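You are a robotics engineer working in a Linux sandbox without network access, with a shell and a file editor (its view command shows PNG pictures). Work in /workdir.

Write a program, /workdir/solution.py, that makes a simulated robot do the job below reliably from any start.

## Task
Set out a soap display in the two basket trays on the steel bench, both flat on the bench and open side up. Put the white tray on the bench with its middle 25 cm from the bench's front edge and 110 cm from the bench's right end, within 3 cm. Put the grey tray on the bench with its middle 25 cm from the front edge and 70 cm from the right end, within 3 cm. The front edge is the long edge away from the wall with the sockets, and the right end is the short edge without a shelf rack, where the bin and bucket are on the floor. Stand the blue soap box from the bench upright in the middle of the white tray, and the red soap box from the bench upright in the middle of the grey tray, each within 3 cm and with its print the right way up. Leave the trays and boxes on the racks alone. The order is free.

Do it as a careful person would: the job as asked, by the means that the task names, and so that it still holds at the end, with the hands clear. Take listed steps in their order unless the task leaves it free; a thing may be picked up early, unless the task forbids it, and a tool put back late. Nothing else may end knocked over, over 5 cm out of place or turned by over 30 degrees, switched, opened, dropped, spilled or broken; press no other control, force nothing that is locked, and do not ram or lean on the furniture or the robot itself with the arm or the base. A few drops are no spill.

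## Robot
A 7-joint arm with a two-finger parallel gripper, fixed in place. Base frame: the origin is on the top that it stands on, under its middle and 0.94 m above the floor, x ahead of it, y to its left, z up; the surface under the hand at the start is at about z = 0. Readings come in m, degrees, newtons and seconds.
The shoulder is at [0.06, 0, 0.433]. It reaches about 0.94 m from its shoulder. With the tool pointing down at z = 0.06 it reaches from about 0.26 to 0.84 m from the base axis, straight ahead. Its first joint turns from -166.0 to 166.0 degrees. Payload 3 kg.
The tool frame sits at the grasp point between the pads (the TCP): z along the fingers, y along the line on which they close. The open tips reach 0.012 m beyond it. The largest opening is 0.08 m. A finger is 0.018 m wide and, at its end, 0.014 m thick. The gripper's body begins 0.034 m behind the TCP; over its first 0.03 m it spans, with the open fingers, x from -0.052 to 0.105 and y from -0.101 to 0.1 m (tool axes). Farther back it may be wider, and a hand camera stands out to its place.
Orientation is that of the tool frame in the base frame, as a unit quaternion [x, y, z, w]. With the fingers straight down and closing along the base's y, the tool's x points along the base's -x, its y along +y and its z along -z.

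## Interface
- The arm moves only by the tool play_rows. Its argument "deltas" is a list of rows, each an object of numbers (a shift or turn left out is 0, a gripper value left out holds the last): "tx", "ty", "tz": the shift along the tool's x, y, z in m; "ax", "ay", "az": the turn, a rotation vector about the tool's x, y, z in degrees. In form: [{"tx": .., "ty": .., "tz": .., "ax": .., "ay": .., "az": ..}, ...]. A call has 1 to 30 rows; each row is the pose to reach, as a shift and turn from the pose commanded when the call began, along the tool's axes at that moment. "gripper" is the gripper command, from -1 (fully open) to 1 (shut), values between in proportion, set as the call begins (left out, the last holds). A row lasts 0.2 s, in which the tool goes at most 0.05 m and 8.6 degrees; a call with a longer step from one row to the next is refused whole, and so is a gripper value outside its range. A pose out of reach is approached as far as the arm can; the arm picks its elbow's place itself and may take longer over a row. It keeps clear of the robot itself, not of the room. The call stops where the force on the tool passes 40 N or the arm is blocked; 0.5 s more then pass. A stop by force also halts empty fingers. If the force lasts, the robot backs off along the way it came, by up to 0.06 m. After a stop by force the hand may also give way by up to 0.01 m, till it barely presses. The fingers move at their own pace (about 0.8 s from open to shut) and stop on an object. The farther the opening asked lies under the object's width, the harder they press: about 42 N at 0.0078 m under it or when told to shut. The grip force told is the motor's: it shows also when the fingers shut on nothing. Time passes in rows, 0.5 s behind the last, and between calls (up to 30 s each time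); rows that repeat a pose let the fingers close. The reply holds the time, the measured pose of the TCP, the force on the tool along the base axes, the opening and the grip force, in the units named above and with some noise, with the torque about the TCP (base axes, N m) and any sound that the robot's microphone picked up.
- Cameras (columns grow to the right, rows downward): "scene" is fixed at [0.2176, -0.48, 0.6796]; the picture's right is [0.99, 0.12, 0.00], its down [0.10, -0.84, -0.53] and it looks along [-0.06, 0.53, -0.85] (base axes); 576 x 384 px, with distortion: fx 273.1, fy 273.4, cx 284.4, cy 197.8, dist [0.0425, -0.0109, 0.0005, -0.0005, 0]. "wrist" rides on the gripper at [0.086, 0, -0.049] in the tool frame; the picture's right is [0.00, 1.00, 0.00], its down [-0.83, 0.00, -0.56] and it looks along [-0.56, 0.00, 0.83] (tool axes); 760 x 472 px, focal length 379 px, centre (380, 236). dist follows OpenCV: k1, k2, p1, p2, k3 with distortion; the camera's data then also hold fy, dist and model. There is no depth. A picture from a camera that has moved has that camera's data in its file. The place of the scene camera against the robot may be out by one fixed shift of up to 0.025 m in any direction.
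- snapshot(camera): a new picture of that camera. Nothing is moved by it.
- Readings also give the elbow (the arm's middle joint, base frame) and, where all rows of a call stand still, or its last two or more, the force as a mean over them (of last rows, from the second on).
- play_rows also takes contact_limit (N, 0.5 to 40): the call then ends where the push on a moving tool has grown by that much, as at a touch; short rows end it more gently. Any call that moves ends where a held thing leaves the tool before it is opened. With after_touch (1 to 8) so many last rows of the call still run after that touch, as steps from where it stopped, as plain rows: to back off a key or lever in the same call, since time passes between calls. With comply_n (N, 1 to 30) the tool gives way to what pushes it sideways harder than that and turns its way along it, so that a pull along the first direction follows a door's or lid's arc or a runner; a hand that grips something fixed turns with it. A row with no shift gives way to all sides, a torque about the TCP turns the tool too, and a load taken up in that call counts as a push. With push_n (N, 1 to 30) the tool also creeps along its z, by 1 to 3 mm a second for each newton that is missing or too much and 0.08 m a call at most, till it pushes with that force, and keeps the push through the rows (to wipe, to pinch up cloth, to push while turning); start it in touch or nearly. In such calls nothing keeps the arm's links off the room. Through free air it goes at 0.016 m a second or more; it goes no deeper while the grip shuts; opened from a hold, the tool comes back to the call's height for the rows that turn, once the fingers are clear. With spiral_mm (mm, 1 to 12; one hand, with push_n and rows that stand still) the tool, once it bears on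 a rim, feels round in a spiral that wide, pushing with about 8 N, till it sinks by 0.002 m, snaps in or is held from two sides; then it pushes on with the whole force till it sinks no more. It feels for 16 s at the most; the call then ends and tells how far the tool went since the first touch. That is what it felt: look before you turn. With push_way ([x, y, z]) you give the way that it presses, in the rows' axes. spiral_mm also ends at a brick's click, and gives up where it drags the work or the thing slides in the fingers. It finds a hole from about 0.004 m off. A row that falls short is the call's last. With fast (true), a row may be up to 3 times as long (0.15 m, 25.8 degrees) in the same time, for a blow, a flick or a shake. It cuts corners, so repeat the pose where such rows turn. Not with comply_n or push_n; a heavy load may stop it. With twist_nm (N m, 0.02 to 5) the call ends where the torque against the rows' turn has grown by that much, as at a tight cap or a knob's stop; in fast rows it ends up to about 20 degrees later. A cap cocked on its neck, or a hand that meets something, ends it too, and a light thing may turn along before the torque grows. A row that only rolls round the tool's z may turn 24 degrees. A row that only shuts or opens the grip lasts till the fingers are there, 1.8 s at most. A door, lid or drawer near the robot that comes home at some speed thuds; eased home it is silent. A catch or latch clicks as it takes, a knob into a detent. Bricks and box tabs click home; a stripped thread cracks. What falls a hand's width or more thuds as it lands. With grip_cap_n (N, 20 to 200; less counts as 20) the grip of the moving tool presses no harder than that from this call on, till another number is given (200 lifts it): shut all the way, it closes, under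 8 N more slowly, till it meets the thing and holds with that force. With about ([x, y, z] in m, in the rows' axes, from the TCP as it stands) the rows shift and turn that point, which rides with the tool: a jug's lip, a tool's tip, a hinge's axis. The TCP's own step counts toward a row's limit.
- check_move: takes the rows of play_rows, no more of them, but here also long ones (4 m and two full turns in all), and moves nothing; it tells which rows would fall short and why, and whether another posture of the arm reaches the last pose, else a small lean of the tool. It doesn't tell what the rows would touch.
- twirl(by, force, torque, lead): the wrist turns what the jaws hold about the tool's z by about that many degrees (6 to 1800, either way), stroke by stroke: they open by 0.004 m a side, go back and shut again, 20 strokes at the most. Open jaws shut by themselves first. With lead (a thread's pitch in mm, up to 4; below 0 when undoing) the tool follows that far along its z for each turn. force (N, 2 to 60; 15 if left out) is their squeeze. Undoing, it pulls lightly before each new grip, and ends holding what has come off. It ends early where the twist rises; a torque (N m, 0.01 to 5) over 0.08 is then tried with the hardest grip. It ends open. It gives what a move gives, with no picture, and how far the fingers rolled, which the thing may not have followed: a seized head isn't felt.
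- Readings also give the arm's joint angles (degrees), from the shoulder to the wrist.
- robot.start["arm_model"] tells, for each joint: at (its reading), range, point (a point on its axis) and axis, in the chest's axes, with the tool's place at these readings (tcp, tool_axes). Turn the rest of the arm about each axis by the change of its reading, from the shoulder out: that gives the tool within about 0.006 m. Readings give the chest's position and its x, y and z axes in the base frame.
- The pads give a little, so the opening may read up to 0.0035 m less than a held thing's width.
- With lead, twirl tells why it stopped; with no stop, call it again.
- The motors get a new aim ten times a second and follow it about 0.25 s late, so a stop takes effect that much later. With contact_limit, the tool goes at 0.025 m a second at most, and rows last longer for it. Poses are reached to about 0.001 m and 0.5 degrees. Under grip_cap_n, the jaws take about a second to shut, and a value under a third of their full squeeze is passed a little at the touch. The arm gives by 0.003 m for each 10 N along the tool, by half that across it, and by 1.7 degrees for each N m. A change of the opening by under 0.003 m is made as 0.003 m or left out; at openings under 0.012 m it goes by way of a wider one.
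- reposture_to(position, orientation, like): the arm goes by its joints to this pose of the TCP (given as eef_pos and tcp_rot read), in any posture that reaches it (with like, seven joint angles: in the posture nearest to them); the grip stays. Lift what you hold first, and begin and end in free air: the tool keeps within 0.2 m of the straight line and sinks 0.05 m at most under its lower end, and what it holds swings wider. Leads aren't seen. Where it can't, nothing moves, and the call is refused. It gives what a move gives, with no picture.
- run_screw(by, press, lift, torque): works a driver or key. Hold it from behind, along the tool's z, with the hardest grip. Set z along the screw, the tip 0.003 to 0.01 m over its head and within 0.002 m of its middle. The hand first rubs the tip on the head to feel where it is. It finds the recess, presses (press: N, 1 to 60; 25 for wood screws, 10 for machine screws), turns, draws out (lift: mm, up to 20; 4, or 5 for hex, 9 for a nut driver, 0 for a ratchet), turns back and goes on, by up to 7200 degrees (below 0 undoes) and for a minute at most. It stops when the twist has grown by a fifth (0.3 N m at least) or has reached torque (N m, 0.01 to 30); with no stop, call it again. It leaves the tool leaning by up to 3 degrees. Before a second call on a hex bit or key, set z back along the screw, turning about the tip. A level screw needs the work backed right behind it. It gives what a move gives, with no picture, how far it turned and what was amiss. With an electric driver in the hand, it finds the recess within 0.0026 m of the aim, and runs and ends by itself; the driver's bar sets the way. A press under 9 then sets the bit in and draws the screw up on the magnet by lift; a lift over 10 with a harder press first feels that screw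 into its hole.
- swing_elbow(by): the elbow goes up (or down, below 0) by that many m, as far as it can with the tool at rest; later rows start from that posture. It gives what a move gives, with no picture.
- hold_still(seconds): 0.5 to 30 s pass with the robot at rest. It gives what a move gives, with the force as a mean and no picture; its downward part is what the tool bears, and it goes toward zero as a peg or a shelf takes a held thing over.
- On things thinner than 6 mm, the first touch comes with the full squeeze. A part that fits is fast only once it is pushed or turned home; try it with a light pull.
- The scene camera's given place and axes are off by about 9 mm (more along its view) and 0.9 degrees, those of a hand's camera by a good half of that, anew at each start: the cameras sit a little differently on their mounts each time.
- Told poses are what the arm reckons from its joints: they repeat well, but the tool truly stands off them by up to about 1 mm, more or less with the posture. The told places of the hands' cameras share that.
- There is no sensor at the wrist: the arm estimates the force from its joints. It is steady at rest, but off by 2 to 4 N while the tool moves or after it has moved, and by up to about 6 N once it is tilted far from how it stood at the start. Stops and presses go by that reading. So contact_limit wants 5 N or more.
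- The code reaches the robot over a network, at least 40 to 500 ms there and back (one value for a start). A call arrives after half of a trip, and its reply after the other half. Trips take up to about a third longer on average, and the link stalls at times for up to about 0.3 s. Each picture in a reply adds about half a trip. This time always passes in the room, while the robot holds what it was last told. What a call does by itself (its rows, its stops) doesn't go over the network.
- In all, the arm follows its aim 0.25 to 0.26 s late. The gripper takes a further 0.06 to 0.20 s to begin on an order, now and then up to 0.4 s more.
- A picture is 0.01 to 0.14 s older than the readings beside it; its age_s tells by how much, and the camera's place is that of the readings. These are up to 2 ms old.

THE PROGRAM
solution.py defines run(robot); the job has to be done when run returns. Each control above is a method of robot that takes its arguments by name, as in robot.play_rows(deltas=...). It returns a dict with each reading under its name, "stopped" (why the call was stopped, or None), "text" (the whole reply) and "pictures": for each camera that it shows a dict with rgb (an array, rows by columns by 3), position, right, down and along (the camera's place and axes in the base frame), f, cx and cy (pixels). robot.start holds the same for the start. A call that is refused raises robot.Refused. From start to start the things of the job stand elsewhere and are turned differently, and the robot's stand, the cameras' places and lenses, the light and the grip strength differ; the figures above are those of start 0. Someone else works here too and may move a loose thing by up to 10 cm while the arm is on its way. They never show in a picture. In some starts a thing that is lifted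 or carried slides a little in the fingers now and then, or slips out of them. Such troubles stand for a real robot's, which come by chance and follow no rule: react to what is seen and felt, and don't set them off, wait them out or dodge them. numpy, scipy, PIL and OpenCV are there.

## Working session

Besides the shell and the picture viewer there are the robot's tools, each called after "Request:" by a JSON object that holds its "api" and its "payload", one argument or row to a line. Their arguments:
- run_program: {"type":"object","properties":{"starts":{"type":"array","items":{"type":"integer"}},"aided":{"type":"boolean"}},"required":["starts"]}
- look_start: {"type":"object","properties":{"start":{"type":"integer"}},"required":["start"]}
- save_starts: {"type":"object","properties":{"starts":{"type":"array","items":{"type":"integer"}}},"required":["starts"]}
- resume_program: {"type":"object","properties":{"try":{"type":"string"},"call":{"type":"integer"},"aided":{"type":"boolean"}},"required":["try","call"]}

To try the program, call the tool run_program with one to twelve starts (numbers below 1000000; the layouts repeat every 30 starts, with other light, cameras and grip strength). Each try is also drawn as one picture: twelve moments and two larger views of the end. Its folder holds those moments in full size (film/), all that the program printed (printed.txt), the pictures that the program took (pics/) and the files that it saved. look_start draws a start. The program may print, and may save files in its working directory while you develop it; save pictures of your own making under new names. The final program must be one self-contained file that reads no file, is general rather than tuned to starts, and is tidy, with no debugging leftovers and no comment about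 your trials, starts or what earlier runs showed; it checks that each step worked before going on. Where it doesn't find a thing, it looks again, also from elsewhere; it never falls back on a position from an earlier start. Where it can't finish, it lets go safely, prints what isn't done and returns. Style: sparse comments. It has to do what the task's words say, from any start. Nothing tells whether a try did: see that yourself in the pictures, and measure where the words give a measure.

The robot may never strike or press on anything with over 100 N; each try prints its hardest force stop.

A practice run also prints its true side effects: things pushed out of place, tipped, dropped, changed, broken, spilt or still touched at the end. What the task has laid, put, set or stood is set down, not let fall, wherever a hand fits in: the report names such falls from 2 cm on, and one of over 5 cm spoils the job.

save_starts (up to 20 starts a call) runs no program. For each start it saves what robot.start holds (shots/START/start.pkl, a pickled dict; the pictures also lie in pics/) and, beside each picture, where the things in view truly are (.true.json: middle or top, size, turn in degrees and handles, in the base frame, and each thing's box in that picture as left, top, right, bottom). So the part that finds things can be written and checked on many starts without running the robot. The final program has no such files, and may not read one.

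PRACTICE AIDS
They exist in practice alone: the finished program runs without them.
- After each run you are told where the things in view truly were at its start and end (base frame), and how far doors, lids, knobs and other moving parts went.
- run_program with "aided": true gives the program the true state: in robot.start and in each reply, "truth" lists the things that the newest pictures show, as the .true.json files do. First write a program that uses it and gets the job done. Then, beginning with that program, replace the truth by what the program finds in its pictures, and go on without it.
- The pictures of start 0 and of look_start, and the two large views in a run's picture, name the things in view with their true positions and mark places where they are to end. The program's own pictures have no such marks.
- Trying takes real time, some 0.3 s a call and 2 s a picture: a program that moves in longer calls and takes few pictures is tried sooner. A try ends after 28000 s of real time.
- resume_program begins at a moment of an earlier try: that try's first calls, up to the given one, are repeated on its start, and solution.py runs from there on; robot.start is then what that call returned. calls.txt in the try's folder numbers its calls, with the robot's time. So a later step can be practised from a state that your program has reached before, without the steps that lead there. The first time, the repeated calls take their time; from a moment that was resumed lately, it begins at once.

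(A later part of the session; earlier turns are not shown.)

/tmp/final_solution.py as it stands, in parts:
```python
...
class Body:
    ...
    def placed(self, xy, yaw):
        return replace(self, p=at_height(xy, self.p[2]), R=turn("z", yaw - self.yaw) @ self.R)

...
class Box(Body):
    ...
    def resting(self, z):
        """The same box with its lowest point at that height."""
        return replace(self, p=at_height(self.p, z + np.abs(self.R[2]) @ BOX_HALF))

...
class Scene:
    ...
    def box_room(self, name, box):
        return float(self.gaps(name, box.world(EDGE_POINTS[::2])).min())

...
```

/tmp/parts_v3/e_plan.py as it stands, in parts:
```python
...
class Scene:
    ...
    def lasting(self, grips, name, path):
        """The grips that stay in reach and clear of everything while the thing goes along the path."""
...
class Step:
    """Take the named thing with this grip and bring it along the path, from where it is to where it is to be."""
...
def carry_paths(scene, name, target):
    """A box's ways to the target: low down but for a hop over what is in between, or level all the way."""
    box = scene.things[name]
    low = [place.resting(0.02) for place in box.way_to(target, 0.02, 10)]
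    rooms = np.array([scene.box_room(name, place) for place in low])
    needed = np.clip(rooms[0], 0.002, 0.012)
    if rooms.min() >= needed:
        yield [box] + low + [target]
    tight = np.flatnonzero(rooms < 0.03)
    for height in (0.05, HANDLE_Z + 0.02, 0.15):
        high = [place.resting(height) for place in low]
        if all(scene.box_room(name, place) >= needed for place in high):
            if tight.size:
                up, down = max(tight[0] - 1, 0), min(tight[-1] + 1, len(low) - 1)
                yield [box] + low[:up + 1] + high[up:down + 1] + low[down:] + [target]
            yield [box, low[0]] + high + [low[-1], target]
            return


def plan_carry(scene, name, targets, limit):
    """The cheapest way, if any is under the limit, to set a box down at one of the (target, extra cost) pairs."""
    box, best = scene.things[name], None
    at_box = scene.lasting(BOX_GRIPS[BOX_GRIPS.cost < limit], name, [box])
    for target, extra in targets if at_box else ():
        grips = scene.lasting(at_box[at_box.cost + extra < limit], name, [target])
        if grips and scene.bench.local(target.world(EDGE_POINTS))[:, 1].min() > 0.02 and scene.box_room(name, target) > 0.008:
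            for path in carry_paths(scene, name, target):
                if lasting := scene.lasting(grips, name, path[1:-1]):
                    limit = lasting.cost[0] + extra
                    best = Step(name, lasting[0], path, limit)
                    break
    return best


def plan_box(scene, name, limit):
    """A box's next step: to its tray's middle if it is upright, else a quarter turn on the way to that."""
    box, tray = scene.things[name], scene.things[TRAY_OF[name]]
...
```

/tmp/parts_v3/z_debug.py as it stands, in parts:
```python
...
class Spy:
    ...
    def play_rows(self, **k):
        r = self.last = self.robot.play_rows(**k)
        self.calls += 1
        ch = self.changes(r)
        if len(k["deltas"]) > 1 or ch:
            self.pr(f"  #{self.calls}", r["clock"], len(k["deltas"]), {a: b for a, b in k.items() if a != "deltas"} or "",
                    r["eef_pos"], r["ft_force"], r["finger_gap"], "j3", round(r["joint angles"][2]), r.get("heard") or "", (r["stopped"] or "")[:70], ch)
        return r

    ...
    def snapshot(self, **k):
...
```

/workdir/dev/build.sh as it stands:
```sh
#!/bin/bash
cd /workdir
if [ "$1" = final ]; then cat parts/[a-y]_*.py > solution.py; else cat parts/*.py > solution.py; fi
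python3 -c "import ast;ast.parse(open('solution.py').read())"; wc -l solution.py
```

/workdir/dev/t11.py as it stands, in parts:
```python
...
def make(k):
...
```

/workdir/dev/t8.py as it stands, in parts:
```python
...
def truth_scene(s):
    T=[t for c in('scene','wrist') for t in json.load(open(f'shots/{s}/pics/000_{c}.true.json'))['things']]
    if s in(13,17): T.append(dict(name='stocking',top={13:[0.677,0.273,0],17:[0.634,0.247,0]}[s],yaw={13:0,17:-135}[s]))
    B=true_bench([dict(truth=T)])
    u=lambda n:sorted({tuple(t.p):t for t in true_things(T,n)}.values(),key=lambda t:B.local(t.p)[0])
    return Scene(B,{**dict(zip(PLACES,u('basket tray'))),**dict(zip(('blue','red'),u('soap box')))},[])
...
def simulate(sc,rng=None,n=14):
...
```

View /workdir/view/slips.png

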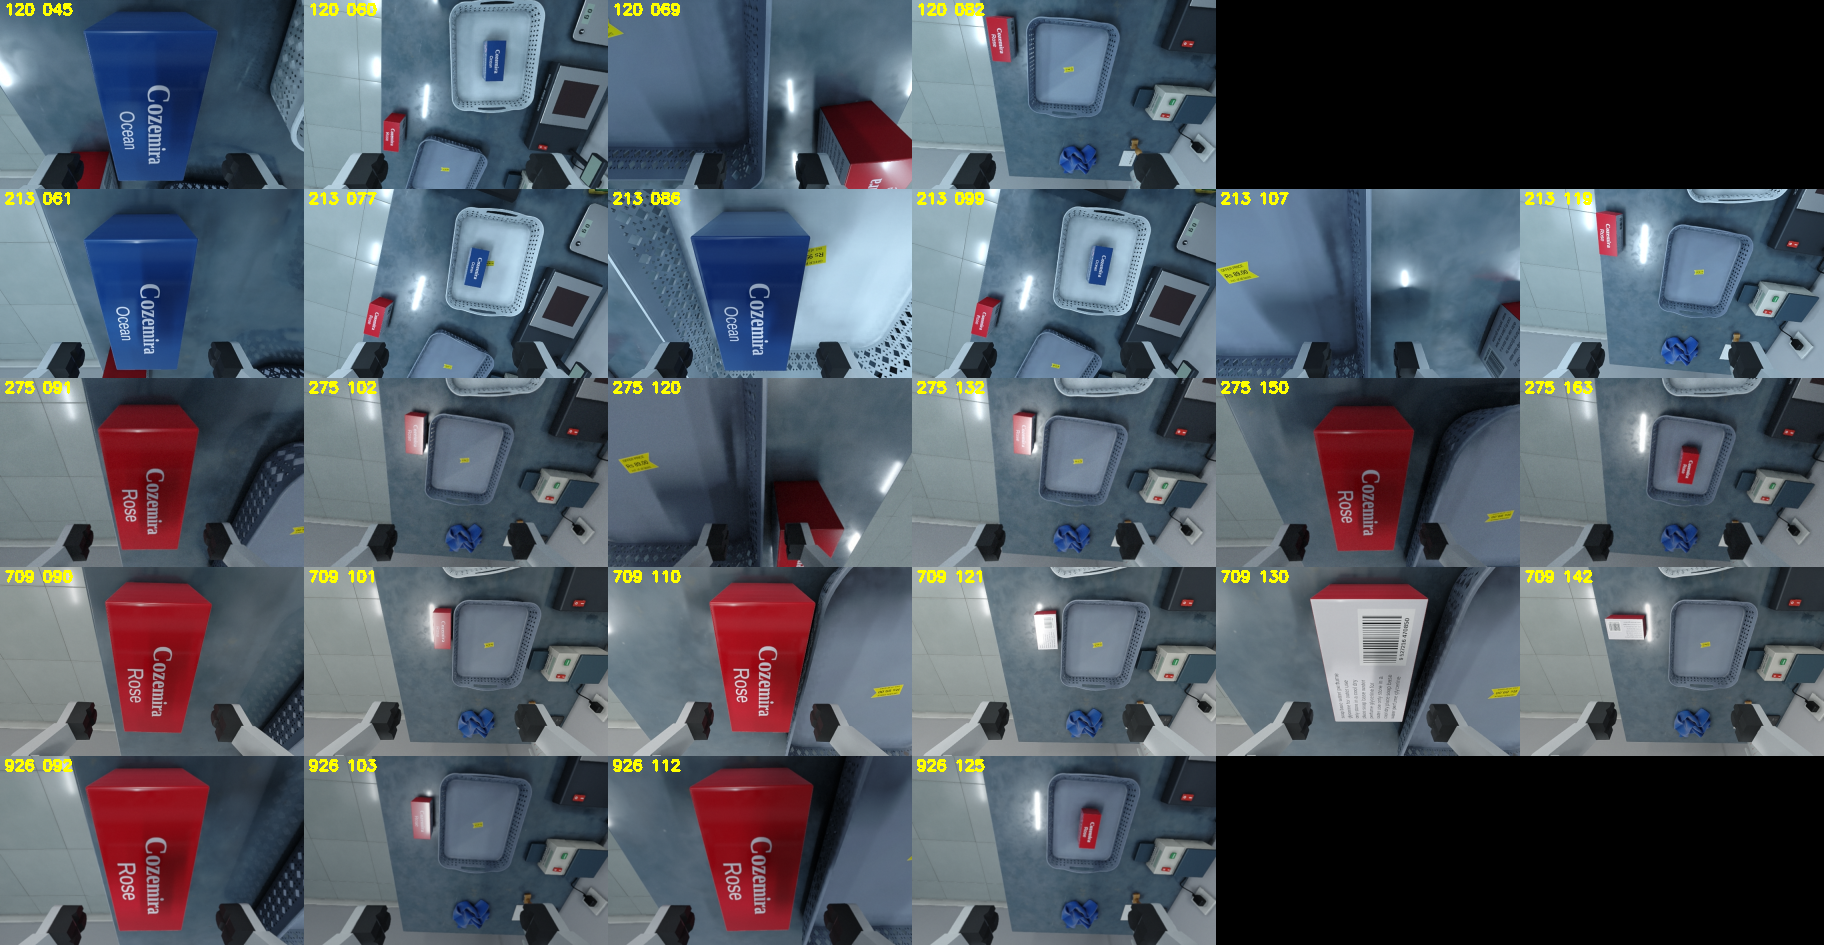

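```bash
cd /workdir; cat > solution.py <<'E'
def run(robot):
    s = robot.start
    print({k: s.get(k) for k in ("clock", "eef_pos", "tcp_rot", "ft_force", "finger_gap", "gripper_force", "stopped")})
    r = robot.snapshot(camera="scene")
    r2 = robot.snapshot(camera="wrist")
    print({(t["name"], tuple(t["centre"]), t["yaw"], t["tilt"]) for x in (r, r2) for t in x.get("truth") or [] if t["name"] in ("soap box", "basket tray")})
E
```

```text
(no output)
```

Request:
{"api": "resume_program", "payload": {
  "try": "020_start709",
  "call": 90,
  "aided": true
}}

```text
start 709: the program ran to its end; ended at 184 s after 2 calls; force stops 0; side effects: none; picture: runs/023_start709/film.png
truly, at the start (base frame, m): basket tray middle [0.365, 0.074, 0.038], turned 10.0 degrees; stocking bench top top [0.627, 0.173, 0.0], turned 0.0 degrees; basket tray middle [0.857, 0.124, 0.038], turned -10.0 degrees; soap box middle [0.491, -0.156, 0.038], turned 0.0 degrees; tray top [0.365, 0.074, 0.003], turned 10.0 degrees; soap box middle [0.661, -0.209, 0.038], turned 0.0 degrees; grey tray top [0.857, 0.124, 0.003], turned -10.0 degrees; price checker switch middle [0.622, 0.395, 0.06], turned to 8.0 degrees (shut 8.0, open -8.0)
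truly, at the end (base frame, m): basket tray middle [0.365, 0.074, 0.038], turned 10.0 degrees; basket tray middle [0.798, 0.135, 0.038], turned -1.0 degrees; soap box middle [0.365, 0.073, 0.041], turned 10.0 degrees; tray top [0.365, 0.074, 0.003], turned 10.0 degrees; soap box middle [0.722, -0.049, 0.038], turned 0.0 degrees; grey tray top [0.798, 0.135, 0.003], turned -1.0 degrees
truly, parts that move: price checker switch turns from 8 (shut) to -8 (open) degrees: 8 at the start, 8 to 8 on the way, 8 at the end; top drawer unit drawer slides from 0 (shut) to 465 (open) mm: 0 at the start, 0 to 0 on the way, 0 at the end; second drawer unit drawer slides from 0 (shut) to 465 (open) mm: 0 at the start, 0 to 0 on the way, 0 at the end; print key slides from 0 (shut) to 3 (open) mm: -0 at the start, -0 to -0 on the way, -0 at the end
{'clock': 182.9, 'eef_pos': [0.7209, -0.0488, 0.0809], 'tcp_rot': [0.005, 1.0, -0.001, 0.0], 'ft_force': [-0.1, -1.7, 2.0], 'finger_gap': 0.0677, 'gripper_force': 0.0, 'stopped': None}
{('basket tray', (0.365, 0.074, 0.038), 10.0, 0), ('soap box', (0.722, -0.049, 0.038), 0.0, 0), ('soap box', (0.365, 0.073, 0.041), 10.0, 0), ('basket tray', (0.798, 0.135, 0.038), -1.0, 0)}
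```

Request:
{"api": "resume_program", "payload": {
  "try": "020_start709",
  "call": 91,
  "aided": true
}}

```text
start 709: the program ran to its end; ended at 186 s after 2 calls; force stops 0; side effects: soap is still touched; picture: runs/024_start709/film.png
truly, at the start (base frame, m): basket tray middle [0.365, 0.074, 0.038], turned 10.0 degrees; stocking bench top top [0.627, 0.173, 0.0], turned 0.0 degrees; basket tray middle [0.857, 0.124, 0.038], turned -10.0 degrees; soap box middle [0.491, -0.156, 0.038], turned 0.0 degrees; tray top [0.365, 0.074, 0.003], turned 10.0 degrees; soap box middle [0.661, -0.209, 0.038], turned 0.0 degrees; grey tray top [0.857, 0.124, 0.003], turned -10.0 degrees; price checker switch middle [0.622, 0.395, 0.06], turned to 8.0 degrees (shut 8.0, open -8.0)
truly, at the end (base frame, m): basket tray middle [0.365, 0.074, 0.038], turned 10.0 degrees; basket tray middle [0.798, 0.135, 0.038], turned -1.0 degrees; soap box middle [0.365, 0.073, 0.041], turned 10.0 degrees; tray top [0.365, 0.074, 0.003], turned 10.0 degrees; soap box middle [0.722, -0.049, 0.038], turned 0.0 degrees; grey tray top [0.798, 0.135, 0.003], turned -1.0 degrees
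truly, parts that move: price checker switch turns from 8 (shut) to -8 (open) degrees: 8 at the start, 8 to 8 on the way, 8 at the end
{'clock': 185.6, 'eef_pos': [0.7207, -0.0487, 0.0798], 'tcp_rot': [0.002, 1.0, 0.0, 0.0], 'ft_force': [-1.4, -0.7, 1.0], 'finger_gap': 0.059, 'gripper_force': 22.9, 'stopped': None}
{('basket tray', (0.798, 0.135, 0.038), -1.0, 0), ('basket tray', (0.365, 0.074, 0.038), 10.0, 0), ('soap box', (0.365, 0.073, 0.041), 10.0, 0), ('soap box', (0.722, -0.049, 0.038), 0.0, 0)}
```

Request:
{"api": "resume_program", "payload": {
  "try": "020_start709",
  "call": 92,
  "aided": true
}}

```text
start 709: the program ran to its end; ended at 188 s after 2 calls; force stops 0; side effects: none; picture: runs/025_start709/film.png
truly, at the start (base frame, m): basket tray middle [0.365, 0.074, 0.038], turned 10.0 degrees; stocking bench top top [0.627, 0.173, 0.0], turned 0.0 degrees; basket tray middle [0.857, 0.124, 0.038], turned -10.0 degrees; soap box middle [0.491, -0.156, 0.038], turned 0.0 degrees; tray top [0.365, 0.074, 0.003], turned 10.0 degrees; soap box middle [0.661, -0.209, 0.038], turned 0.0 degrees; grey tray top [0.857, 0.124, 0.003], turned -10.0 degrees; price checker switch middle [0.622, 0.395, 0.06], turned to 8.0 degrees (shut 8.0, open -8.0)
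truly, at the end (base frame, m): basket tray middle [0.365, 0.074, 0.038], turned 10.0 degrees; basket tray middle [0.798, 0.135, 0.038], turned -1.0 degrees; soap box middle [0.365, 0.073, 0.041], turned 10.0 degrees; tray top [0.365, 0.074, 0.003], turned 10.0 degrees; soap box middle [0.725, -0.049, 0.038], turned -1.0 degrees; grey tray top [0.798, 0.135, 0.003], turned -1.0 degrees
truly, parts that move: price checker switch turns from 8 (shut) to -8 (open) degrees: 8 at the start, 8 to 8 on the way, 8 at the end
{'clock': 186.9, 'eef_pos': [0.722, -0.0491, 0.1527], 'tcp_rot': [0.006, 1.0, 0.0, 0.001], 'ft_force': [-0.7, -1.2, 0.0], 'finger_gap': 0.0139, 'gripper_force': 0.0, 'stopped': 'stopped in row 4: the held thing left the tool; the commanded pose is now the measured one'}
{('basket tray', (0.365, 0.074, 0.038), 10.0, 0), ('soap box', (0.365, 0.073, 0.041), 10.0, 0), ('soap box', (0.725, -0.049, 0.038), -1.0, 0), ('basket tray', (0.798, 0.135, 0.038), -1.0, 0)}
```

Request:
{"api": "resume_program", "payload": {
  "try": "020_start709",
  "call": 93,
  "aided": true
}}

```text
start 709: the program ran to its end; ended at 193 s after 2 calls; force stops 0; side effects: soap was dropped, not set down; soap box was let fall 9 cm into its place; picture: runs/026_start709/film.png
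truly, at the start (base frame, m): basket tray middle [0.365, 0.074, 0.038], turned 10.0 degrees; stocking bench top top [0.627, 0.173, 0.0], turned 0.0 degrees; basket tray middle [0.857, 0.124, 0.038], turned -10.0 degrees; soap box middle [0.491, -0.156, 0.038], turned 0.0 degrees; tray top [0.365, 0.074, 0.003], turned 10.0 degrees; soap box middle [0.661, -0.209, 0.038], turned 0.0 degrees; grey tray top [0.857, 0.124, 0.003], turned -10.0 degrees; price checker switch middle [0.622, 0.395, 0.06], turned to 8.0 degrees (shut 8.0, open -8.0)
truly, at the end (base frame, m): basket tray middle [0.365, 0.074, 0.038], turned 10.0 degrees; basket tray middle [0.798, 0.135, 0.038], turned -1.0 degrees; soap box middle [0.365, 0.073, 0.041], turned 10.0 degrees; tray top [0.365, 0.074, 0.003], turned 10.0 degrees; soap box middle [0.775, 0.079, 0.041], turned -1.0 degrees; grey tray top [0.798, 0.135, 0.003], turned -1.0 degrees; price checker switch middle [0.622, 0.395, 0.06], turned to 8.0 degrees (shut 8.0, open -8.0); label printer middle [0.86, 0.453, 0.038], turned 0.0 degrees
truly, parts that move: price checker switch turns from 8 (shut) to -8 (open) degrees: 8 at the start, 8 to 8 on the way, 8 at the end
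{'clock': 191.8, 'eef_pos': [0.7743, 0.0791, 0.1765], 'tcp_rot': [0.006, 1.0, 0.0, -0.001], 'ft_force': [-2.0, -1.5, 0.3], 'finger_gap': 0.0682, 'gripper_force': 0.0, 'stopped': None}
{('basket tray', (0.365, 0.074, 0.038), 10.0, 0), ('soap box', (0.365, 0.073, 0.041), 10.0, 0), ('soap box', (0.775, 0.079, 0.041), -1.0, 0), ('basket tray', (0.798, 0.135, 0.038), -1.0, 0)}
```

```bash
cd /workdir; dev/build.sh final; cmp solution.py /tmp/final_solution.py && echo restored
```

```text
1317 solution.py
restored
```

```bash
cd /workdir; python3 - <<'E'
def sub(f,a,b):
    s=open(f).read(); assert s.count(a)==1,(f,a,s.count(a)); open(f,'w').write(s.replace(a,b))
sub('parts/e_plan.py','''                if lasting := scene.lasting(grips, name, path[1:-1]):
                    limit = lasting.cost[0] + extra
                    best = Step(name, lasting[0], path, limit)
                    break
''','''                if lasting := scene.lasting(grips, name, path[1:-1]):
                    # A grip by the fingertips is for moves low down, where a slip does no harm.
                    risky = (lasting.depth < 0.005) & (max(place.bottom for place in path) > 0.03)
                    costs = lasting.cost + extra + 6 * risky
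                    if costs.min() < limit:
                        limit = costs.min()
                        best = Step(name, lasting[costs.argmin()], path, limit)
                    break
''')
sub('parts/z_debug.py','''r["finger_gap"], "j3"''','''r["finger_gap"], "j3", r["gripper_force"]''')
E
dev/build.sh; cat dev/t11.py; cat dev/drop.py; (time python3 dev/t8.py | tail -32) 2>&1 | cut -c1-150
```

```text
1418 solution.py
import sys
_a=sys.argv[1:]; __name__='x'
exec(open('dev/t8.py').read())
mode,seed,N=_a[0],int(_a[1]),int(_a[2])
def make(k):
    rng=np.random.default_rng(k); s=k%30; sc=truth_scene(s)
    # advance to a random box step
    states=[]; cur=sc
    for _ in range(6):
        w=[n for n in TRAY_OF if not cur.box_placed(n,0.014)]
        if not w: break
        st=next_step(cur,w)
        if st.name in TRAY_OF: states.append((cur,st))
        cur=cur.moved(st.name,st.path[-1])
    cur,st=states[rng.integers(len(states))]; name=st.name; box=cur.things[name]
    for _ in range(1000):
        if mode=='move':
            b=box.placed(box.p+rng.uniform(0.04,0.1)*turn('z',rng.uniform(0,360))[:,0],box.yaw+rng.uniform(-20,20))
            if cur.box_room(name,b)>0.003 and cur.bench.local(b.world(EDGE_POINTS))[:,1].min()>0.0 and all(cur.things[n].distance(b.p)>0 for n in PLACES): break
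        else:
            q=box.way_to(st.path[-1],0.01,5); q=q[rng.integers(len(q))]
            stn={'up':[np.eye(3)],'lie':[turn('x',90),turn('x',-90)],'odd':[turn('y',90),turn('y',-90),turn('x',180)]}[mode]
            b=Box(q.p+rng.normal(0,0.035,3),turn('z',q.yaw+rng.normal(0,rng.choice([3,25])))@stn[rng.integers(len(stn))]).resting(0.002)
            r=cur.box_room(name,b)
            if -0.002<r<0.004 and cur.bench.local(b.world(EDGE_POINTS))[:,1].min()>0.0: break
    return s,name,cur.moved(name,b),rng
bad=0
for k in range(seed,seed+N):
    s,name,sc,rng=make(k); t0=time.time(); ok,out=simulate(sc,rng); bad+=not ok; dt=time.time()-t0
    b=sc.things[name]
    if not ok or dt>25 or len(_a)>3: print(k,s,name,stance(b),'in' if sc.things[TRAY_OF[name]].distance(b.p)<0 else 'out',f'room {sc.box_room(name,b)*1000:.0f} r{flat_distance(b.p,SHOULDER):.2f}',ok,' '.join(o for o in out),round(dt,1),flush=True)
print(mode,'bad',bad,'of',N)


_carry, _dropped = Job.carry, []


def _dropping(self, step, poses):
    rng = np.random.default_rng()
    if _dropped or not step.path[0].upright or max(q.bottom for q in step.path) < 0.09 or (len(self.waiting()) == 2 and rng.random() < 0.5):
        return _carry(self, step, poses)
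    _dropped.append(1)
    tray = self.scene.things[TRAY_OF[step.name]]
    dense = through([self.arm.pose] + poses, 0.004)
    want = rng.uniform(-0.04, 0.045)
    k = int(np.argmin([abs(tray.distance(p) - want) + (p[2] < 0.13) for p, _ in dense]))
    self.arm.follow(dense[4:k:5] + [dense[k]])
    self.arm.follow([dense[min(k + 5, len(dense) - 1)]], gripper=-1)
    self.arm.robot.pr("DROPPED", step.name, round(want, 3))
    return False


Job.carry = _dropping
2028
0 True bUUt0d26h10 Sg(-9,0)@(-7,-13) rUUt0d26h10 Sw(6,-15)@(2,-14) Sg(2,-5)@(-5,-14) 1.2
1 True rUUt0d26h10 Sw(6,0)@(7,-13) bUUt0d26h10 Sw(-5,-10)@(9,-14) Sg(-6,-14)@(-2,-14) 1.1
2 True bUUt0d26h10 rUUt6d26h10 Sw(1,-18)@(2,-14) Sg(-4,-11)@(-2,-14) 0.6
3 True bUUt0d26h10 Sg(-6,0)@(-2,-14) rUUt0d26h10 Sw(2,-16)@(2,-14) Sg(-1,-15)@(-0,-14) 0.8
4 True bUUt0d26h10 Sg(-6,0)@(-2,-14) rUUt0d26h10 Sw(3,-15)@(2,-14) Sg(-2,-7)@(-0,-14) 0.8
5 True bUUt0d26h10 Sg(-6,0)@(-7,-13) rUUt0d26h10 Sw(0,-9)@(2,-14) Sg(-2,-7)@(-0,-14) 1.2
6 True rUUt0d26h10 Sw(6,2)@(7,-13) bUUt0d26h10 Sw(-7,-11)@(9,-14) Sg(-5,-5)@(-2,-14) 1.0
7 True rUUt0d26h10 Sw(6,-13)@(7,-13) bUUt0d26h10 Sw(-6,-4)@(5,-14) Sg(-6,-8)@(-2,-14) 1.4
8 True bUUt0d26h10 Sg(-9,0)@(-7,-13) rUUt0d26h10 Sw(3,-7)@(2,-14) Sg(2,-5)@(-0,-14) 1.3
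9 True bUUt0d26h10 Sg(-9,0)@(-11,-12) rUUt0d26h10 Sw(5,-17)@(2,-14) Sg(1,-4)@(-5,-14) 1.2
10 True bUUt0d26h10 Sg(-9,-0)@(-7,-13) rUUt0d26h10 Sg(5,-9)@(-5,-14) Sw(8,-6)@(2,-14) 1.5
11 True bUUt0d26h10 Sg(-9,0)@(-7,-13) rUUt0d26h10 Sg(5,-13)@(-0,-14) Sw(9,-17)@(2,-14) 1.8
12 True rUUt0d26h10 Sw(9,-3)@(7,-13) bUUt0d26h10 Sw(-8,-6)@(9,-14) Sg(-7,-10)@(-2,-14) 1.5
13 True bUUt0d26h10 Sg(-9,2)@(-7,-13) rUUt0d26h10 Sw(0,-14)@(2,-14) Sg(2,-11)@(-0,-14) 1.3
14 True bUUt0d26h10 Sg(-6,0)@(-7,-13) rUUt6d26h10 Sw(8,-10)@(2,-14) Sg(1,-15)@(-5,-14) 1.1
15 True bUUt0d26h10 Sg(-9,0)@(-7,-13) rUUt0d26h10 Sw(6,-15)@(2,-14) Sg(3,-11)@(-5,-14) 1.3
16 True bUUt0d26h10 Sg(-6,0)@(-2,-14) rUUt0d26h10 Sw(0,-16)@(2,-14) Sg(-2,-1)@(-0,-14) 0.8
17 True rUUt0d26h10 Sw(6,-3)@(7,-13) bUUt6d26h10 Sw(-7,-13)@(11,-12) Sg(-6,-15)@(-2,-14) 0.9
18 True bUUt0d26h10 Sg(-6,-3)@(-7,-13) rUUt0d26h10 Sg(3,-8)@(-5,-14) Sw(9,-9)@(2,-14) 1.3
19 True bUUt0d26h10 Sg(-6,0)@(-2,-14) rUUt0d26h10 Sw(1,-10)@(2,-14) Sg(-2,-15)@(-0,-14) 0.7
20 True bUUt0d26h10 rUUt0d26h10 Sw(-3,-8)@(7,-13) Sg(-8,-6)@(-2,-14) 0.6
21 True bUUt0d26h10 rUUt0d26h10 Sw(2,-15)@(2,-14) Sg(-8,-4)@(-7,-13) 0.8
22 True bUUt0d26h10 Sg(-6,0)@(-2,-14) rUUt0d26h10 Sg(4,-12)@(-0,-14) Sw(6,-11)@(2,-14) 0.9
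23 True bUUt0d26h10 Sg(-6,-6)@(-7,-13) rUUt0d26h10 Sg(3,-9)@(-0,-14) Sw(5,-14)@(2,-14) 1.4
24 True rUUt0d26h10 bUUt6d26h10 Sw(-6,-12)@(11,-12) Sg(-8,-15)@(-2,-14) 0.5
25 True bUUt0d26h10 Sg(-6,-6)@(-7,-13) rUUt0d26h10 Sw(9,-4)@(2,-14) Sg(3,-8)@(-0,-14) 1.5
26 True bUUt0d26h10 Sg(-9,0)@(-7,-13) rUUt0d26h10 Sw(7,-14)@(2,-14) Sg(3,-11)@(-5,-14) 1.3
27 True bUUt0d26h10 Sg(-9,0)@(-7,-13) rUUt0d26h10 Sg(4,-8)@(-0,-14) Sw(8,-14)@(2,-14) 1.6
28 True bUUt0d26h10 Sg(-6,0)@(-2,-14) rUUt0d26h10 Sw(-2,-7)@(2,-14) Sg(-2,-6)@(-0,-14) 0.7
29 True bUUt0d26h10 rUUt6d26h10 Sw(0,-17)@(2,-14) Sg(-5,-10)@(-2,-14) 0.5

real	0m33.019s
user	0m32.937s
sys	0m0.122s
```

```bash
cd /workdir; export OMP_NUM_THREADS=1 OPENBLAS_NUM_THREADS=1; (timeout 550 python3 dev/t11.py up 0 90 v > /tmp/up.txt &  timeout 550 python3 dev/t11.py move 0 90 v > /tmp/move.txt; wait); tail -n1 /tmp/up.txt /tmp/move.txt; echo shallow-high; grep -hE "d(-4|2)h(5|10|15)" /tmp/up.txt /tmp/move.txt | cut -c1-200; echo shallow-low; grep -hcE "d(-4|2)h2" /tmp/up.txt /tmp/move.txt; grep -h False /tmp/up.txt /tmp/move.txt | cut -c1-200;  grep -hE "d(-4|2)h2" /tmp/up.txt | head -6 | cut -c1-200
```

```text
==> /tmp/up.txt <==
up bad 0 of 90

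==> /tmp/move.txt <==
move bad 0 of 90
shallow-high
77 17 red U out room 0 r0.50 True rUUt0d2h10 Sw(6,-3)@(7,-13) bUUt6d26h10 Sw(-6,-14)@(11,-12) Sg(-6,-15)@(-2,-14) 8.0
shallow-low
0
0
```

```bash
cd /workdir; export OMP_NUM_THREADS=1 OPENBLAS_NUM_THREADS=1; cat dev/t8.py | head -50; cat > dev/t16.py <<'E'
import sys
sys.argv=['x','up','0','0']
exec(open('dev/t11.py').read())
sc=truth_scene(19); T=sc.things
T['white']=T['white'].placed([.365,.074],10); T['grey']=T['grey'].placed([.798,.135],-1)
T['blue']=T['blue'].placed([.365,.073],10).resting(.003)
for y in (-.062,-.056,-.052,-.049,-.046,-.043):
  for x in (.66,.722,.76):
    T['red']=T['red'].placed([x,y],0)
    t0=time.time(); print(x,y,round(sc.box_room('red',T['red']),4),*simulate(replace(sc,things=dict(T)),np.random.default_rng(0)),round(time.time()-t0,1))
s,name,sc,rng=make(77); print({n:(t.p.round(3),round(t.yaw)) for n,t in sc.things.items()})
E
python3 dev/t16.py | cut -c1-220
```

```text
exec(open('dev/lib.py').read())
import json
def truth_scene(s):
    T=[t for c in('scene','wrist') for t in json.load(open(f'shots/{s}/pics/000_{c}.true.json'))['things']]
    if s in(13,17): T.append(dict(name='stocking',top={13:[0.677,0.273,0],17:[0.634,0.247,0]}[s],yaw={13:0,17:-135}[s]))
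    B=true_bench([dict(truth=T)])
    u=lambda n:sorted({tuple(t.p):t for t in true_things(T,n)}.values(),key=lambda t:B.local(t.p)[0])
    return Scene(B,{**dict(zip(PLACES,u('basket tray'))),**dict(zip(('blue','red'),u('soap box')))},[])
def stance(b): return 'U' if b.upright else 'EL D'[int(np.argmax(np.abs(b.R[2])))].replace(' ','D')
def describe(sc,st):
    a,b=st.path[0],st.path[-1]; d=sc.bench.R.T@(b.p-a.p)
    if st.name in PLACES:
        g=sc.bench.R.T@a.R@st.grip.p
        return f'S{st.name[0]}({d[0]*100:.0f},{d[1]*100:.0f})@({g[0]*100:.0f},{g[1]*100:.0f})'
    R=st.grip.on(a)[1]
    return f'{st.name[0]}{stance(a)}{stance(b)}t{np.degrees(np.arccos(min(1,-R[2,2]))):.0f}d{st.grip.depth*1000:.0f}'+('n' if st.grip.opening<0.08 else '')+f'h{max(q.bottom for q in st.path)*100:.0f}'+('' if sc.moved(st.name,b).box_placed(st.name,0.014) else f'({d[0]*100:.0f},{d[1]*100:.0f})')
def simulate(sc,rng=None,n=14):
    out=[]
    for _ in range(n):
        waiting=[n for n in TRAY_OF if not sc.box_placed(n,0.014)]
        if not waiting and all(sc.tray_placed(n,0.01) for n in PLACES): return True,out
        st=next_step(sc,waiting)
        if st is None: return False,out
        out.append(describe(sc,st)); end=st.path[-1]
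        if rng: end=end.placed(end.p+rng.normal(0,0.002,3),end.yaw+rng.normal(0,0.7))
        sc=sc.moved(st.name,end)
    return False,out
if __name__=='__main__':
  print(len(BOX_GRIPS))
  for s in range(30):
    t0=time.time(); ok,out=simulate(truth_scene(s)); print(s,ok,' '.join(out),round(time.time()-t0,1),flush=True)
up bad 0 of 0
0.66 -0.062 0.0216 True ['Sg(0,2)@(-0,-14)', 'rUUt0d26h10', 'Sw(1,-10)@(2,-14)', 'Sg(-2,-18)@(0,-14)'] 0.5
0.722 -0.062 0.0205 True ['Sg(0,2)@(-18,0)', 'rUUt0d26h10', 'Sw(1,-10)@(2,-14)', 'Sg(-2,-18)@(0,-14)'] 0.9
0.76 -0.062 0.0198 True ['Sg(0,2)@(-18,0)', 'rUUt0d26h10', 'Sw(1,-10)@(2,-14)', 'Sg(-2,-18)@(0,-14)'] 1.0
0.66 -0.056 0.0156 True ['rUUt0d26h10', 'Sw(1,-10)@(2,-14)', 'Sg(-2,-16)@(-0,-14)'] 0.3
0.722 -0.056 0.0145 True ['Sg(0,2)@(-18,0)', 'rUUt0d26h10', 'Sw(1,-10)@(2,-14)', 'Sg(-2,-18)@(0,-14)'] 0.8
0.76 -0.056 0.0138 True ['Sg(0,2)@(-18,0)', 'rUUt0d26h10', 'Sw(1,-10)@(2,-14)', 'Sg(-2,-18)@(0,-14)'] 0.8
0.66 -0.052 0.0116 True ['rUUt0d18h10', 'Sw(1,-10)@(2,-14)', 'Sg(-2,-16)@(-0,-14)'] 0.2
0.722 -0.052 0.0105 True ['Sg(0,2)@(-18,0)', 'rUUt0d18h10', 'Sw(1,-10)@(2,-14)', 'Sg(-2,-18)@(0,-14)'] 1.4
0.76 -0.052 0.0098 True ['Sg(0,2)@(-18,0)', 'rUUt0d18h10', 'Sw(1,-10)@(2,-14)', 'Sg(-2,-18)@(0,-14)'] 1.4
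0.66 -0.049 0.0086 True ['Sg(0,2)@(-0,-14)', 'rUUt0d26h10', 'Sw(1,-10)@(2,-14)', 'Sg(-2,-18)@(0,-14)'] 0.6
0.722 -0.049 0.0075 True ['Sg(0,2)@(-18,0)', 'rUUt0d18nh10', 'Sw(1,-10)@(2,-14)', 'Sg(-2,-18)@(0,-14)'] 1.6
0.76 -0.049 0.0068 True ['rUUt0d10nh10', 'Sw(1,-10)@(2,-14)', 'Sg(-2,-16)@(-0,-14)'] 0.2
0.66 -0.046 0.0056 True ['Sg(0,2)@(-0,-14)', 'rUUt0d26h10', 'Sw(1,-10)@(2,-14)', 'Sg(-2,-18)@(0,-14)'] 0.5
0.722 -0.046 0.0045 True ['Sg(4,2)@(-18,0)', 'rUUt6d18nh10', 'Sw(1,-10)@(2,-14)', 'Sg(-6,-18)@(-5,-14)'] 3.0
0.76 -0.046 0.0038 True ['rUUt0d-4nh2(-3,-4)', 'rUUt0d26h10', 'Sw(1,-10)@(2,-14)', 'Sg(-2,-16)@(-0,-14)'] 6.7
0.66 -0.043 0.0026 True ['Sg(0,2)@(-0,-14)', 'rUUt0d26h10', 'Sw(1,-10)@(2,-14)', 'Sg(-2,-18)@(0,-14)'] 0.7
0.722 -0.043 0.0015 True ['rUUt0d2h10', 'Sw(1,-10)@(2,-14)', 'Sg(-2,-16)@(-0,-14)'] 6.0
0.76 -0.043 0.0008 True ['rUUt0d2h10', 'Sw(1,-10)@(2,-14)', 'Sg(-2,-16)@(-0,-14)'] 6.4
{'white': (array([0.781, 0.444, 0.   ]), -125), 'grey': (array([0.452, 0.129, 0.   ]), -145), 'blue': (array([0.558, 0.572, 0.038]), -135), 'red': (array([0.431, 0.333, 0.04 ]), -143)}
```

```bash
cd /workdir; export OMP_NUM_THREADS=1 OPENBLAS_NUM_THREADS=1; sed -i 's/    if rooms.min() >= needed:/    if rooms[1:].min() >= needed:/' parts/e_plan.py; dev/build.sh; python3 dev/t16.py | tail -7 | cut -c1-200; (timeout 450 python3 dev/t11.py up 60 90 v > /tmp/up.txt &  timeout 450 python3 dev/t11.py lie 0 40 v > /tmp/lie.txt; wait); tail -n1 /tmp/up.txt /tmp/lie.txt | cut -c1-100; echo shallow-high; grep -hE "d(-4|2)n?h(5|10|15)" /tmp/up.txt /tmp/lie.txt | cut -c1-200; echo shallow-low; grep -hcE "d(-4|2)n?h2" /tmp/up.txt /tmp/lie.txt; grep -h False /tmp/up.txt /tmp/lie.txt | cut -c1-200
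```

```text
1418 solution.py
0.66 -0.046 0.0056 True ['Sg(0,2)@(-0,-14)', 'rUUt0d26h10', 'Sw(1,-10)@(2,-14)', 'Sg(-2,-18)@(0,-14)'] 0.5
0.722 -0.046 0.0045 True ['Sg(4,2)@(-18,0)', 'rUUt6d18nh10', 'Sw(1,-10)@(2,-14)', 'Sg(-6,-18)@(-5,-14)'] 2.8
0.76 -0.046 0.0038 True ['rUUt0d-4nh2(-3,-4)', 'rUUt0d26h10', 'Sw(1,-10)@(2,-14)', 'Sg(-2,-16)@(-0,-14)'] 6.4
0.66 -0.043 0.0026 True ['Sg(0,2)@(-0,-14)', 'rUUt0d26h10', 'Sw(1,-10)@(2,-14)', 'Sg(-2,-18)@(0,-14)'] 0.7
0.722 -0.043 0.0015 True ['rUUt0d2h2(0,-4)', 'rUUt0d26h10', 'Sw(1,-10)@(2,-14)', 'Sg(-2,-16)@(-0,-14)'] 1.8
0.76 -0.043 0.0008 True ['rUUt0d2h2(-3,-4)', 'rUUt0d26h10', 'Sw(1,-10)@(2,-14)', 'Sg(-2,-16)@(-0,-14)'] 1.9
{'white': (array([0.781, 0.444, 0.   ]), -125), 'grey': (array([0.452, 0.129, 0.   ]), -145), 'blue': (array([0.558, 0.572, 0.038]), -135), 'red': (array([0.431, 0.333, 0.04 ]), -143)}
==> /tmp/up.txt <==
up bad 0 of 90

==> /tmp/lie.txt <==
lie bad 0 of 40
shallow-high
shallow-low
8
16
```

Request:
{"api": "resume_program", "payload": {
  "try": "020_start709",
  "call": 85,
  "aided": true
}}

```text
start 709: the program ran to its end; ended at 406 s after 120 calls; force stops 0; side effects: none; picture: runs/027_start709/film.png
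truly, at the start (base frame, m): basket tray middle [0.365, 0.074, 0.038], turned 10.0 degrees; stocking bench top top [0.627, 0.173, 0.0], turned 0.0 degrees; basket tray middle [0.857, 0.124, 0.038], turned -10.0 degrees; soap box middle [0.491, -0.156, 0.038], turned 0.0 degrees; tray top [0.365, 0.074, 0.003], turned 10.0 degrees; soap box middle [0.661, -0.209, 0.038], turned 0.0 degrees; grey tray top [0.857, 0.124, 0.003], turned -10.0 degrees; price checker switch middle [0.622, 0.395, 0.06], turned to 8.0 degrees (shut 8.0, open -8.0)
truly, at the end (base frame, m): basket tray middle [0.372, -0.027, 0.038], turned 1.0 degrees; stocking bench top top [0.627, 0.173, 0.0], turned 0.0 degrees; basket tray middle [0.774, -0.025, 0.038], turned 0.0 degrees; soap box middle [0.372, -0.029, 0.041], turned 1.0 degrees; tray top [0.372, -0.027, 0.003], turned 1.0 degrees; soap box middle [0.773, -0.026, 0.041], turned 0.0 degrees; grey tray top [0.774, -0.025, 0.003], turned 0.0 degrees
truly, parts that move: price checker switch turns from 8 (shut) to -8 (open) degrees: 8 at the start, 8 to 8 on the way, 8 at the end; top drawer unit drawer slides from 0 (shut) to 465 (open) mm: 0 at the start, 0 to 0 on the way, 0 at the end; second drawer unit drawer slides from 0 (shut) to 465 (open) mm: 0 at the start, 0 to 0 on the way, 0 at the end; print key slides from 0 (shut) to 3 (open) mm: -0 at the start, -0 to -0 on the way, -0 at the end; printer switch turns from 8 (shut) to -8 (open) degrees: 8 at the start, 8 to 8 on the way, 8 at the end; printer lid turns from 0 (shut) to 100 (open) degrees: -0 at the start, -0 to -0 on the way, -0 at the end
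Done: both trays are in place, each with its box upright in the middle.
```

```bash
cd /workdir; d=$(ls -d runs/* | tail -1); echo $d; grep -E "^STEP|left the|False|take None|'gripper': 1.0" $d/out.txt | cut -c1-200
```

```text
runs/027_start709
STEP blue cost 0.0 grip [0.364 0.072 0.05 ] tilt 0 d0.026 o0.08 to [0.364 0.073 0.04 ] 10.1 up q0.79 h0.02
  #39 233.5 5 {'gripper': 1.0} [0.365, 0.0722, 0.0503] [-2.4, -0.3, 1.9] 0.0593 j3 23.5 17   [('soap', (0.365, 0.072, 0.041), 11.0, 0)]
STEP grey cost 2.1 grip [0.619 0.137 0.066] tilt 0 d0.011 o0.04 to [0.796 0.154 0.   ] 0.1 up q0.97
  #56 269.5 5 {'gripper': 1.0} [0.6199, 0.1364, 0.0658] [-0.9, -1.6, 0.0] 0.0038 j3 22.7 -10   
STEP red cost 1.8 grip [ 0.72  -0.049  0.058] tilt 0 d0.018 o0.068 to [0.794 0.153 0.04 ] -0.5 up q0.89 h0.10
  #73 301.9 5 {'gripper': 1.0} [0.7212, -0.0494, 0.0586] [-1.9, -0.4, 1.8] 0.0593 j3 23.0 0   [('soap', (0.722, -0.05, 0.038), 0.0, 0)]
STEP white cost 2.8 grip [ 0.389 -0.066  0.054] tilt 0 d0.009 o0.04 to [ 0.371 -0.028  0.   ] 0.1 up q0.93
  #92 345.3 5 {'gripper': 1.0} [0.3883, -0.066, 0.0543] [-1.0, -1.2, 1.3] 0.007 j3 22.9 19   [('bask', (0.365, 0.075, 0.038), 10.0, 0)]
STEP grey cost 1.5 grip [0.793 0.012 0.054] tilt 0 d0.009 o0.04 to [ 0.771 -0.027  0.   ] 0.1 up q0.97
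  #109 382.4 5 {'gripper': 1.0} [0.7923, 0.0147, 0.0546] [-1.7, -2.2, 1.4] 0.0072 j3 23.5 1   [('bask', (0.796, 0.157, 0.038), 0.0, 0), ('soap', (0.796, 0.156, 0.041), 0.0, 0)]
```

```bash
cd /workdir; dev/build.sh; cat dev/drop.py >> solution.py
```

```text
1418 solution.py
```

Request:
{"api": "run_program", "payload": {
  "starts": [17,19,24,5],
  "aided": true
}}

```text
start 17: the program ran to its end; ended at 257 s after 137 calls; force stops 0; side effects: none; picture: runs/028_start17/film.png
truly, at the start (base frame, m): basket tray middle [0.781, 0.444, 0.038], turned -125.0 degrees; basket tray middle [0.452, 0.129, 0.038], turned -145.0 degrees; soap box middle [0.558, 0.572, 0.038], turned -135.0 degrees; tray top [0.781, 0.444, 0.003], turned -125.0 degrees; soap box middle [0.274, 0.493, 0.038], turned -135.0 degrees; grey tray top [0.452, 0.129, 0.003], turned -145.0 degrees; print key middle [0.667, -0.073, 0.081], slid to -0.0 (shut 0.0, open 0.003); printer switch middle [0.621, -0.119, 0.08], turned to 8.0 degrees (shut 8.0, open -8.0); price checker switch middle [0.794, 0.094, 0.06], turned to 8.0 degrees (shut 8.0, open -8.0); label printer middle [0.666, -0.115, 0.038], turned -135.0 degrees
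truly, at the end (base frame, m): basket tray middle [0.67, 0.562, 0.038], turned -136.0 degrees; stocking bench top top [0.634, 0.248, 0.0], turned -135.0 degrees; basket tray middle [0.382, 0.278, 0.038], turned -136.0 degrees; soap box middle [0.668, 0.561, 0.041], turned -137.0 degrees; soap box middle [0.385, 0.277, 0.041], turned -136.0 degrees
truly, parts that move: print key slides from 0 (shut) to 3 (open) mm: -0 at the start, -0 to -0 on the way, -0 at the end; printer switch turns from 8 (shut) to -8 (open) degrees: 8 at the start, 8 to 8 on the way, 8 at the end; price checker switch turns from 8 (shut) to -8 (open) degrees: 8 at the start, 8 to 8 on the way, 8 at the end; printer lid turns from 0 (shut) to 100 (open) degrees: -0 at the start, -0 to -0 on the way, -0 at the end; kitchen scale tare button slides from 0 (shut) to 2 (open) mm: -0 at the start, -0 to -0 on the way, -0 at the end
Done: both trays are in place, each with its box upright in the middle.

start 19: the program ran to its end; ended at 472 s after 220 calls; force stops 0; side effects: none; picture: runs/028_start19/film.png
truly, at the start (base frame, m): basket tray middle [0.365, 0.074, 0.038], turned 10.0 degrees; stocking bench top top [0.627, 0.173, 0.0], turned 0.0 degrees; basket tray middle [0.857, 0.124, 0.038], turned -10.0 degrees; soap box middle [0.491, -0.156, 0.038], turned 0.0 degrees; tray top [0.365, 0.074, 0.003], turned 10.0 degrees; soap box middle [0.661, -0.209, 0.038], turned 0.0 degrees; grey tray top [0.857, 0.124, 0.003], turned -10.0 degrees; price checker switch middle [0.622, 0.395, 0.06], turned to 8.0 degrees (shut 8.0, open -8.0); price checker middle [0.485, 0.445, 0.095], turned 0.0 degrees
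truly, at the end (base frame, m): basket tray middle [0.369, -0.025, 0.038], turned 1.0 degrees; stocking bench top top [0.627, 0.173, 0.0], turned 0.0 degrees; basket tray middle [0.774, -0.024, 0.038], turned 0.0 degrees; soap box middle [0.369, -0.024, 0.041], turned 1.0 degrees; soap box middle [0.771, -0.021, 0.041], turned -1.0 degrees
truly, parts that move: price checker switch turns from 8 (shut) to -8 (open) degrees: 8 at the start, 8 to 8 on the way, 8 at the end; top drawer unit drawer slides from 0 (shut) to 465 (open) mm: 0 at the start, 0 to 0 on the way, 0 at the end; second drawer unit drawer slides from 0 (shut) to 465 (open) mm: 0 at the start, 0 to 0 on the way, 0 at the end; print key slides from 0 (shut) to 3 (open) mm: -0 at the start, -0 to -0 on the way, -0 at the end; printer switch turns from 8 (shut) to -8 (open) degrees: 8 at the start, 8 to 8 on the way, 8 at the end; printer lid turns from 0 (shut) to 100 (open) degrees: -0 at the start, -0 to -0 on the way, -0 at the end
Done: both trays are in place, each with its box upright in the middle.

start 24: the program ran to its end; ended at 406 s after 210 calls; force stops 0; side effects: none; picture: runs/028_start24/film.png
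truly, at the start (base frame, m): basket tray middle [0.404, -0.748, 0.038], turned 145.0 degrees; stocking bench top top [0.212, -0.669, 0.0], turned 135.0 degrees; basket tray middle [0.086, -0.469, 0.038], turned 125.0 degrees; soap box middle [0.557, -0.574, 0.038], turned 135.0 degrees; tray top [0.404, -0.748, 0.003], turned 145.0 degrees; soap box middle [0.351, -0.308, 0.038], turned 135.0 degrees; grey tray top [0.086, -0.469, 0.003], turned 125.0 degrees
truly, at the end (base frame, m): basket tray middle [0.528, -0.709, 0.038], turned 134.0 degrees; stocking bench top top [0.212, -0.669, 0.0], turned 135.0 degrees; basket tray middle [0.245, -0.423, 0.038], turned 134.0 degrees; soap box middle [0.526, -0.708, 0.041], turned 133.0 degrees; soap box middle [0.246, -0.423, 0.041], turned 134.0 degrees; grey tray top [0.245, -0.423, 0.003], turned 134.0 degrees
truly, parts that move: printer lid turns from 0 (shut) to 100 (open) degrees: -0 at the start, -0 to -0 on the way, -0 at the end; top drawer unit drawer slides from 0 (shut) to 465 (open) mm: 0 at the start, 0 to 0 on the way, 0 at the end; price checker switch turns from 8 (shut) to -8 (open) degrees: 8 at the start, 8 to 8 on the way, 8 at the end; print key slides from 0 (shut) to 3 (open) mm: -0 at the start, -0 to -0 on the way, -0 at the end; printer switch turns from 8 (shut) to -8 (open) degrees: 8 at the start, 8 to 8 on the way, 8 at the end
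Done: both trays are in place, each with its box upright in the middle.

start 5: the program ran to its end; ended at 504 s after 253 calls; force stops 1, the hardest at 51 N; side effects: none; picture: runs/028_start5/film.png
truly, at the start (base frame, m): basket tray middle [0.373, 0.166, 0.038], turned 10.0 degrees; stocking bench top top [0.627, 0.273, 0.0], turned 0.0 degrees; basket tray middle [0.86, 0.144, 0.038], turned -10.0 degrees; soap box middle [0.42, -0.12, 0.038], turned 0.0 degrees; tray top [0.373, 0.166, 0.003], turned 10.0 degrees; soap box middle [0.669, -0.117, 0.038], turned 0.0 degrees; grey tray top [0.86, 0.144, 0.003], turned -10.0 degrees
truly, at the end (base frame, m): basket tray middle [0.373, 0.072, 0.038], turned 1.0 degrees; stocking bench top top [0.627, 0.273, 0.0], turned 0.0 degrees; basket tray middle [0.779, 0.071, 0.038], turned -1.0 degrees; soap box middle [0.374, 0.069, 0.041], turned 0.0 degrees; soap box middle [0.778, 0.072, 0.041], turned -1.0 degrees
truly, parts that move: price checker switch turns from 8 (shut) to -8 (open) degrees: 8 at the start, 8 to 8 on the way, 8 at the end; kitchen scale tare button slides from 0 (shut) to 2 (open) mm: -0 at the start, -0 to -0 on the way, -0 at the end
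Done: both trays are in place, each with its box upright in the middle.
```

```bash
cd /workdir; dev/build.sh final; cp solution.py /tmp/final_solution.py; python3 dev/sc.py runs/028_start*; grep -h DROPPED runs/028_start*/out.txt
```

```text
1321 solution.py
028_start17 steps 6 ci- 0 take- 0 slip 0 low- 0 ref 0 xov 0 top 0 F5 q0.78 s0.75 goalerr [1, -1, 1, -1]
028_start19 steps 10 ci- 0 take- 0 slip 0 low- 0 ref 0 xov 0 top 4 F5 q0.60 s0.77 goalerr [-7, 1, -7, 2]
028_start24 steps 10 ci- 1 take- 0 slip 0 low- 0 ref 0 xov 0 top 2 F5 q0.68 s0.77 goalerr [-5, 1, -5, 1]
028_start5 steps 12 ci- 1 take- 0 slip 0 low- 0 ref 0 xov 1 top 4 F5 q0.60 s0.71 goalerr [-2, -3, -2, -2]
DROPPED blue -0.029
DROPPED red -0.023
DROPPED blue 0.038
DROPPED blue -0.035
```

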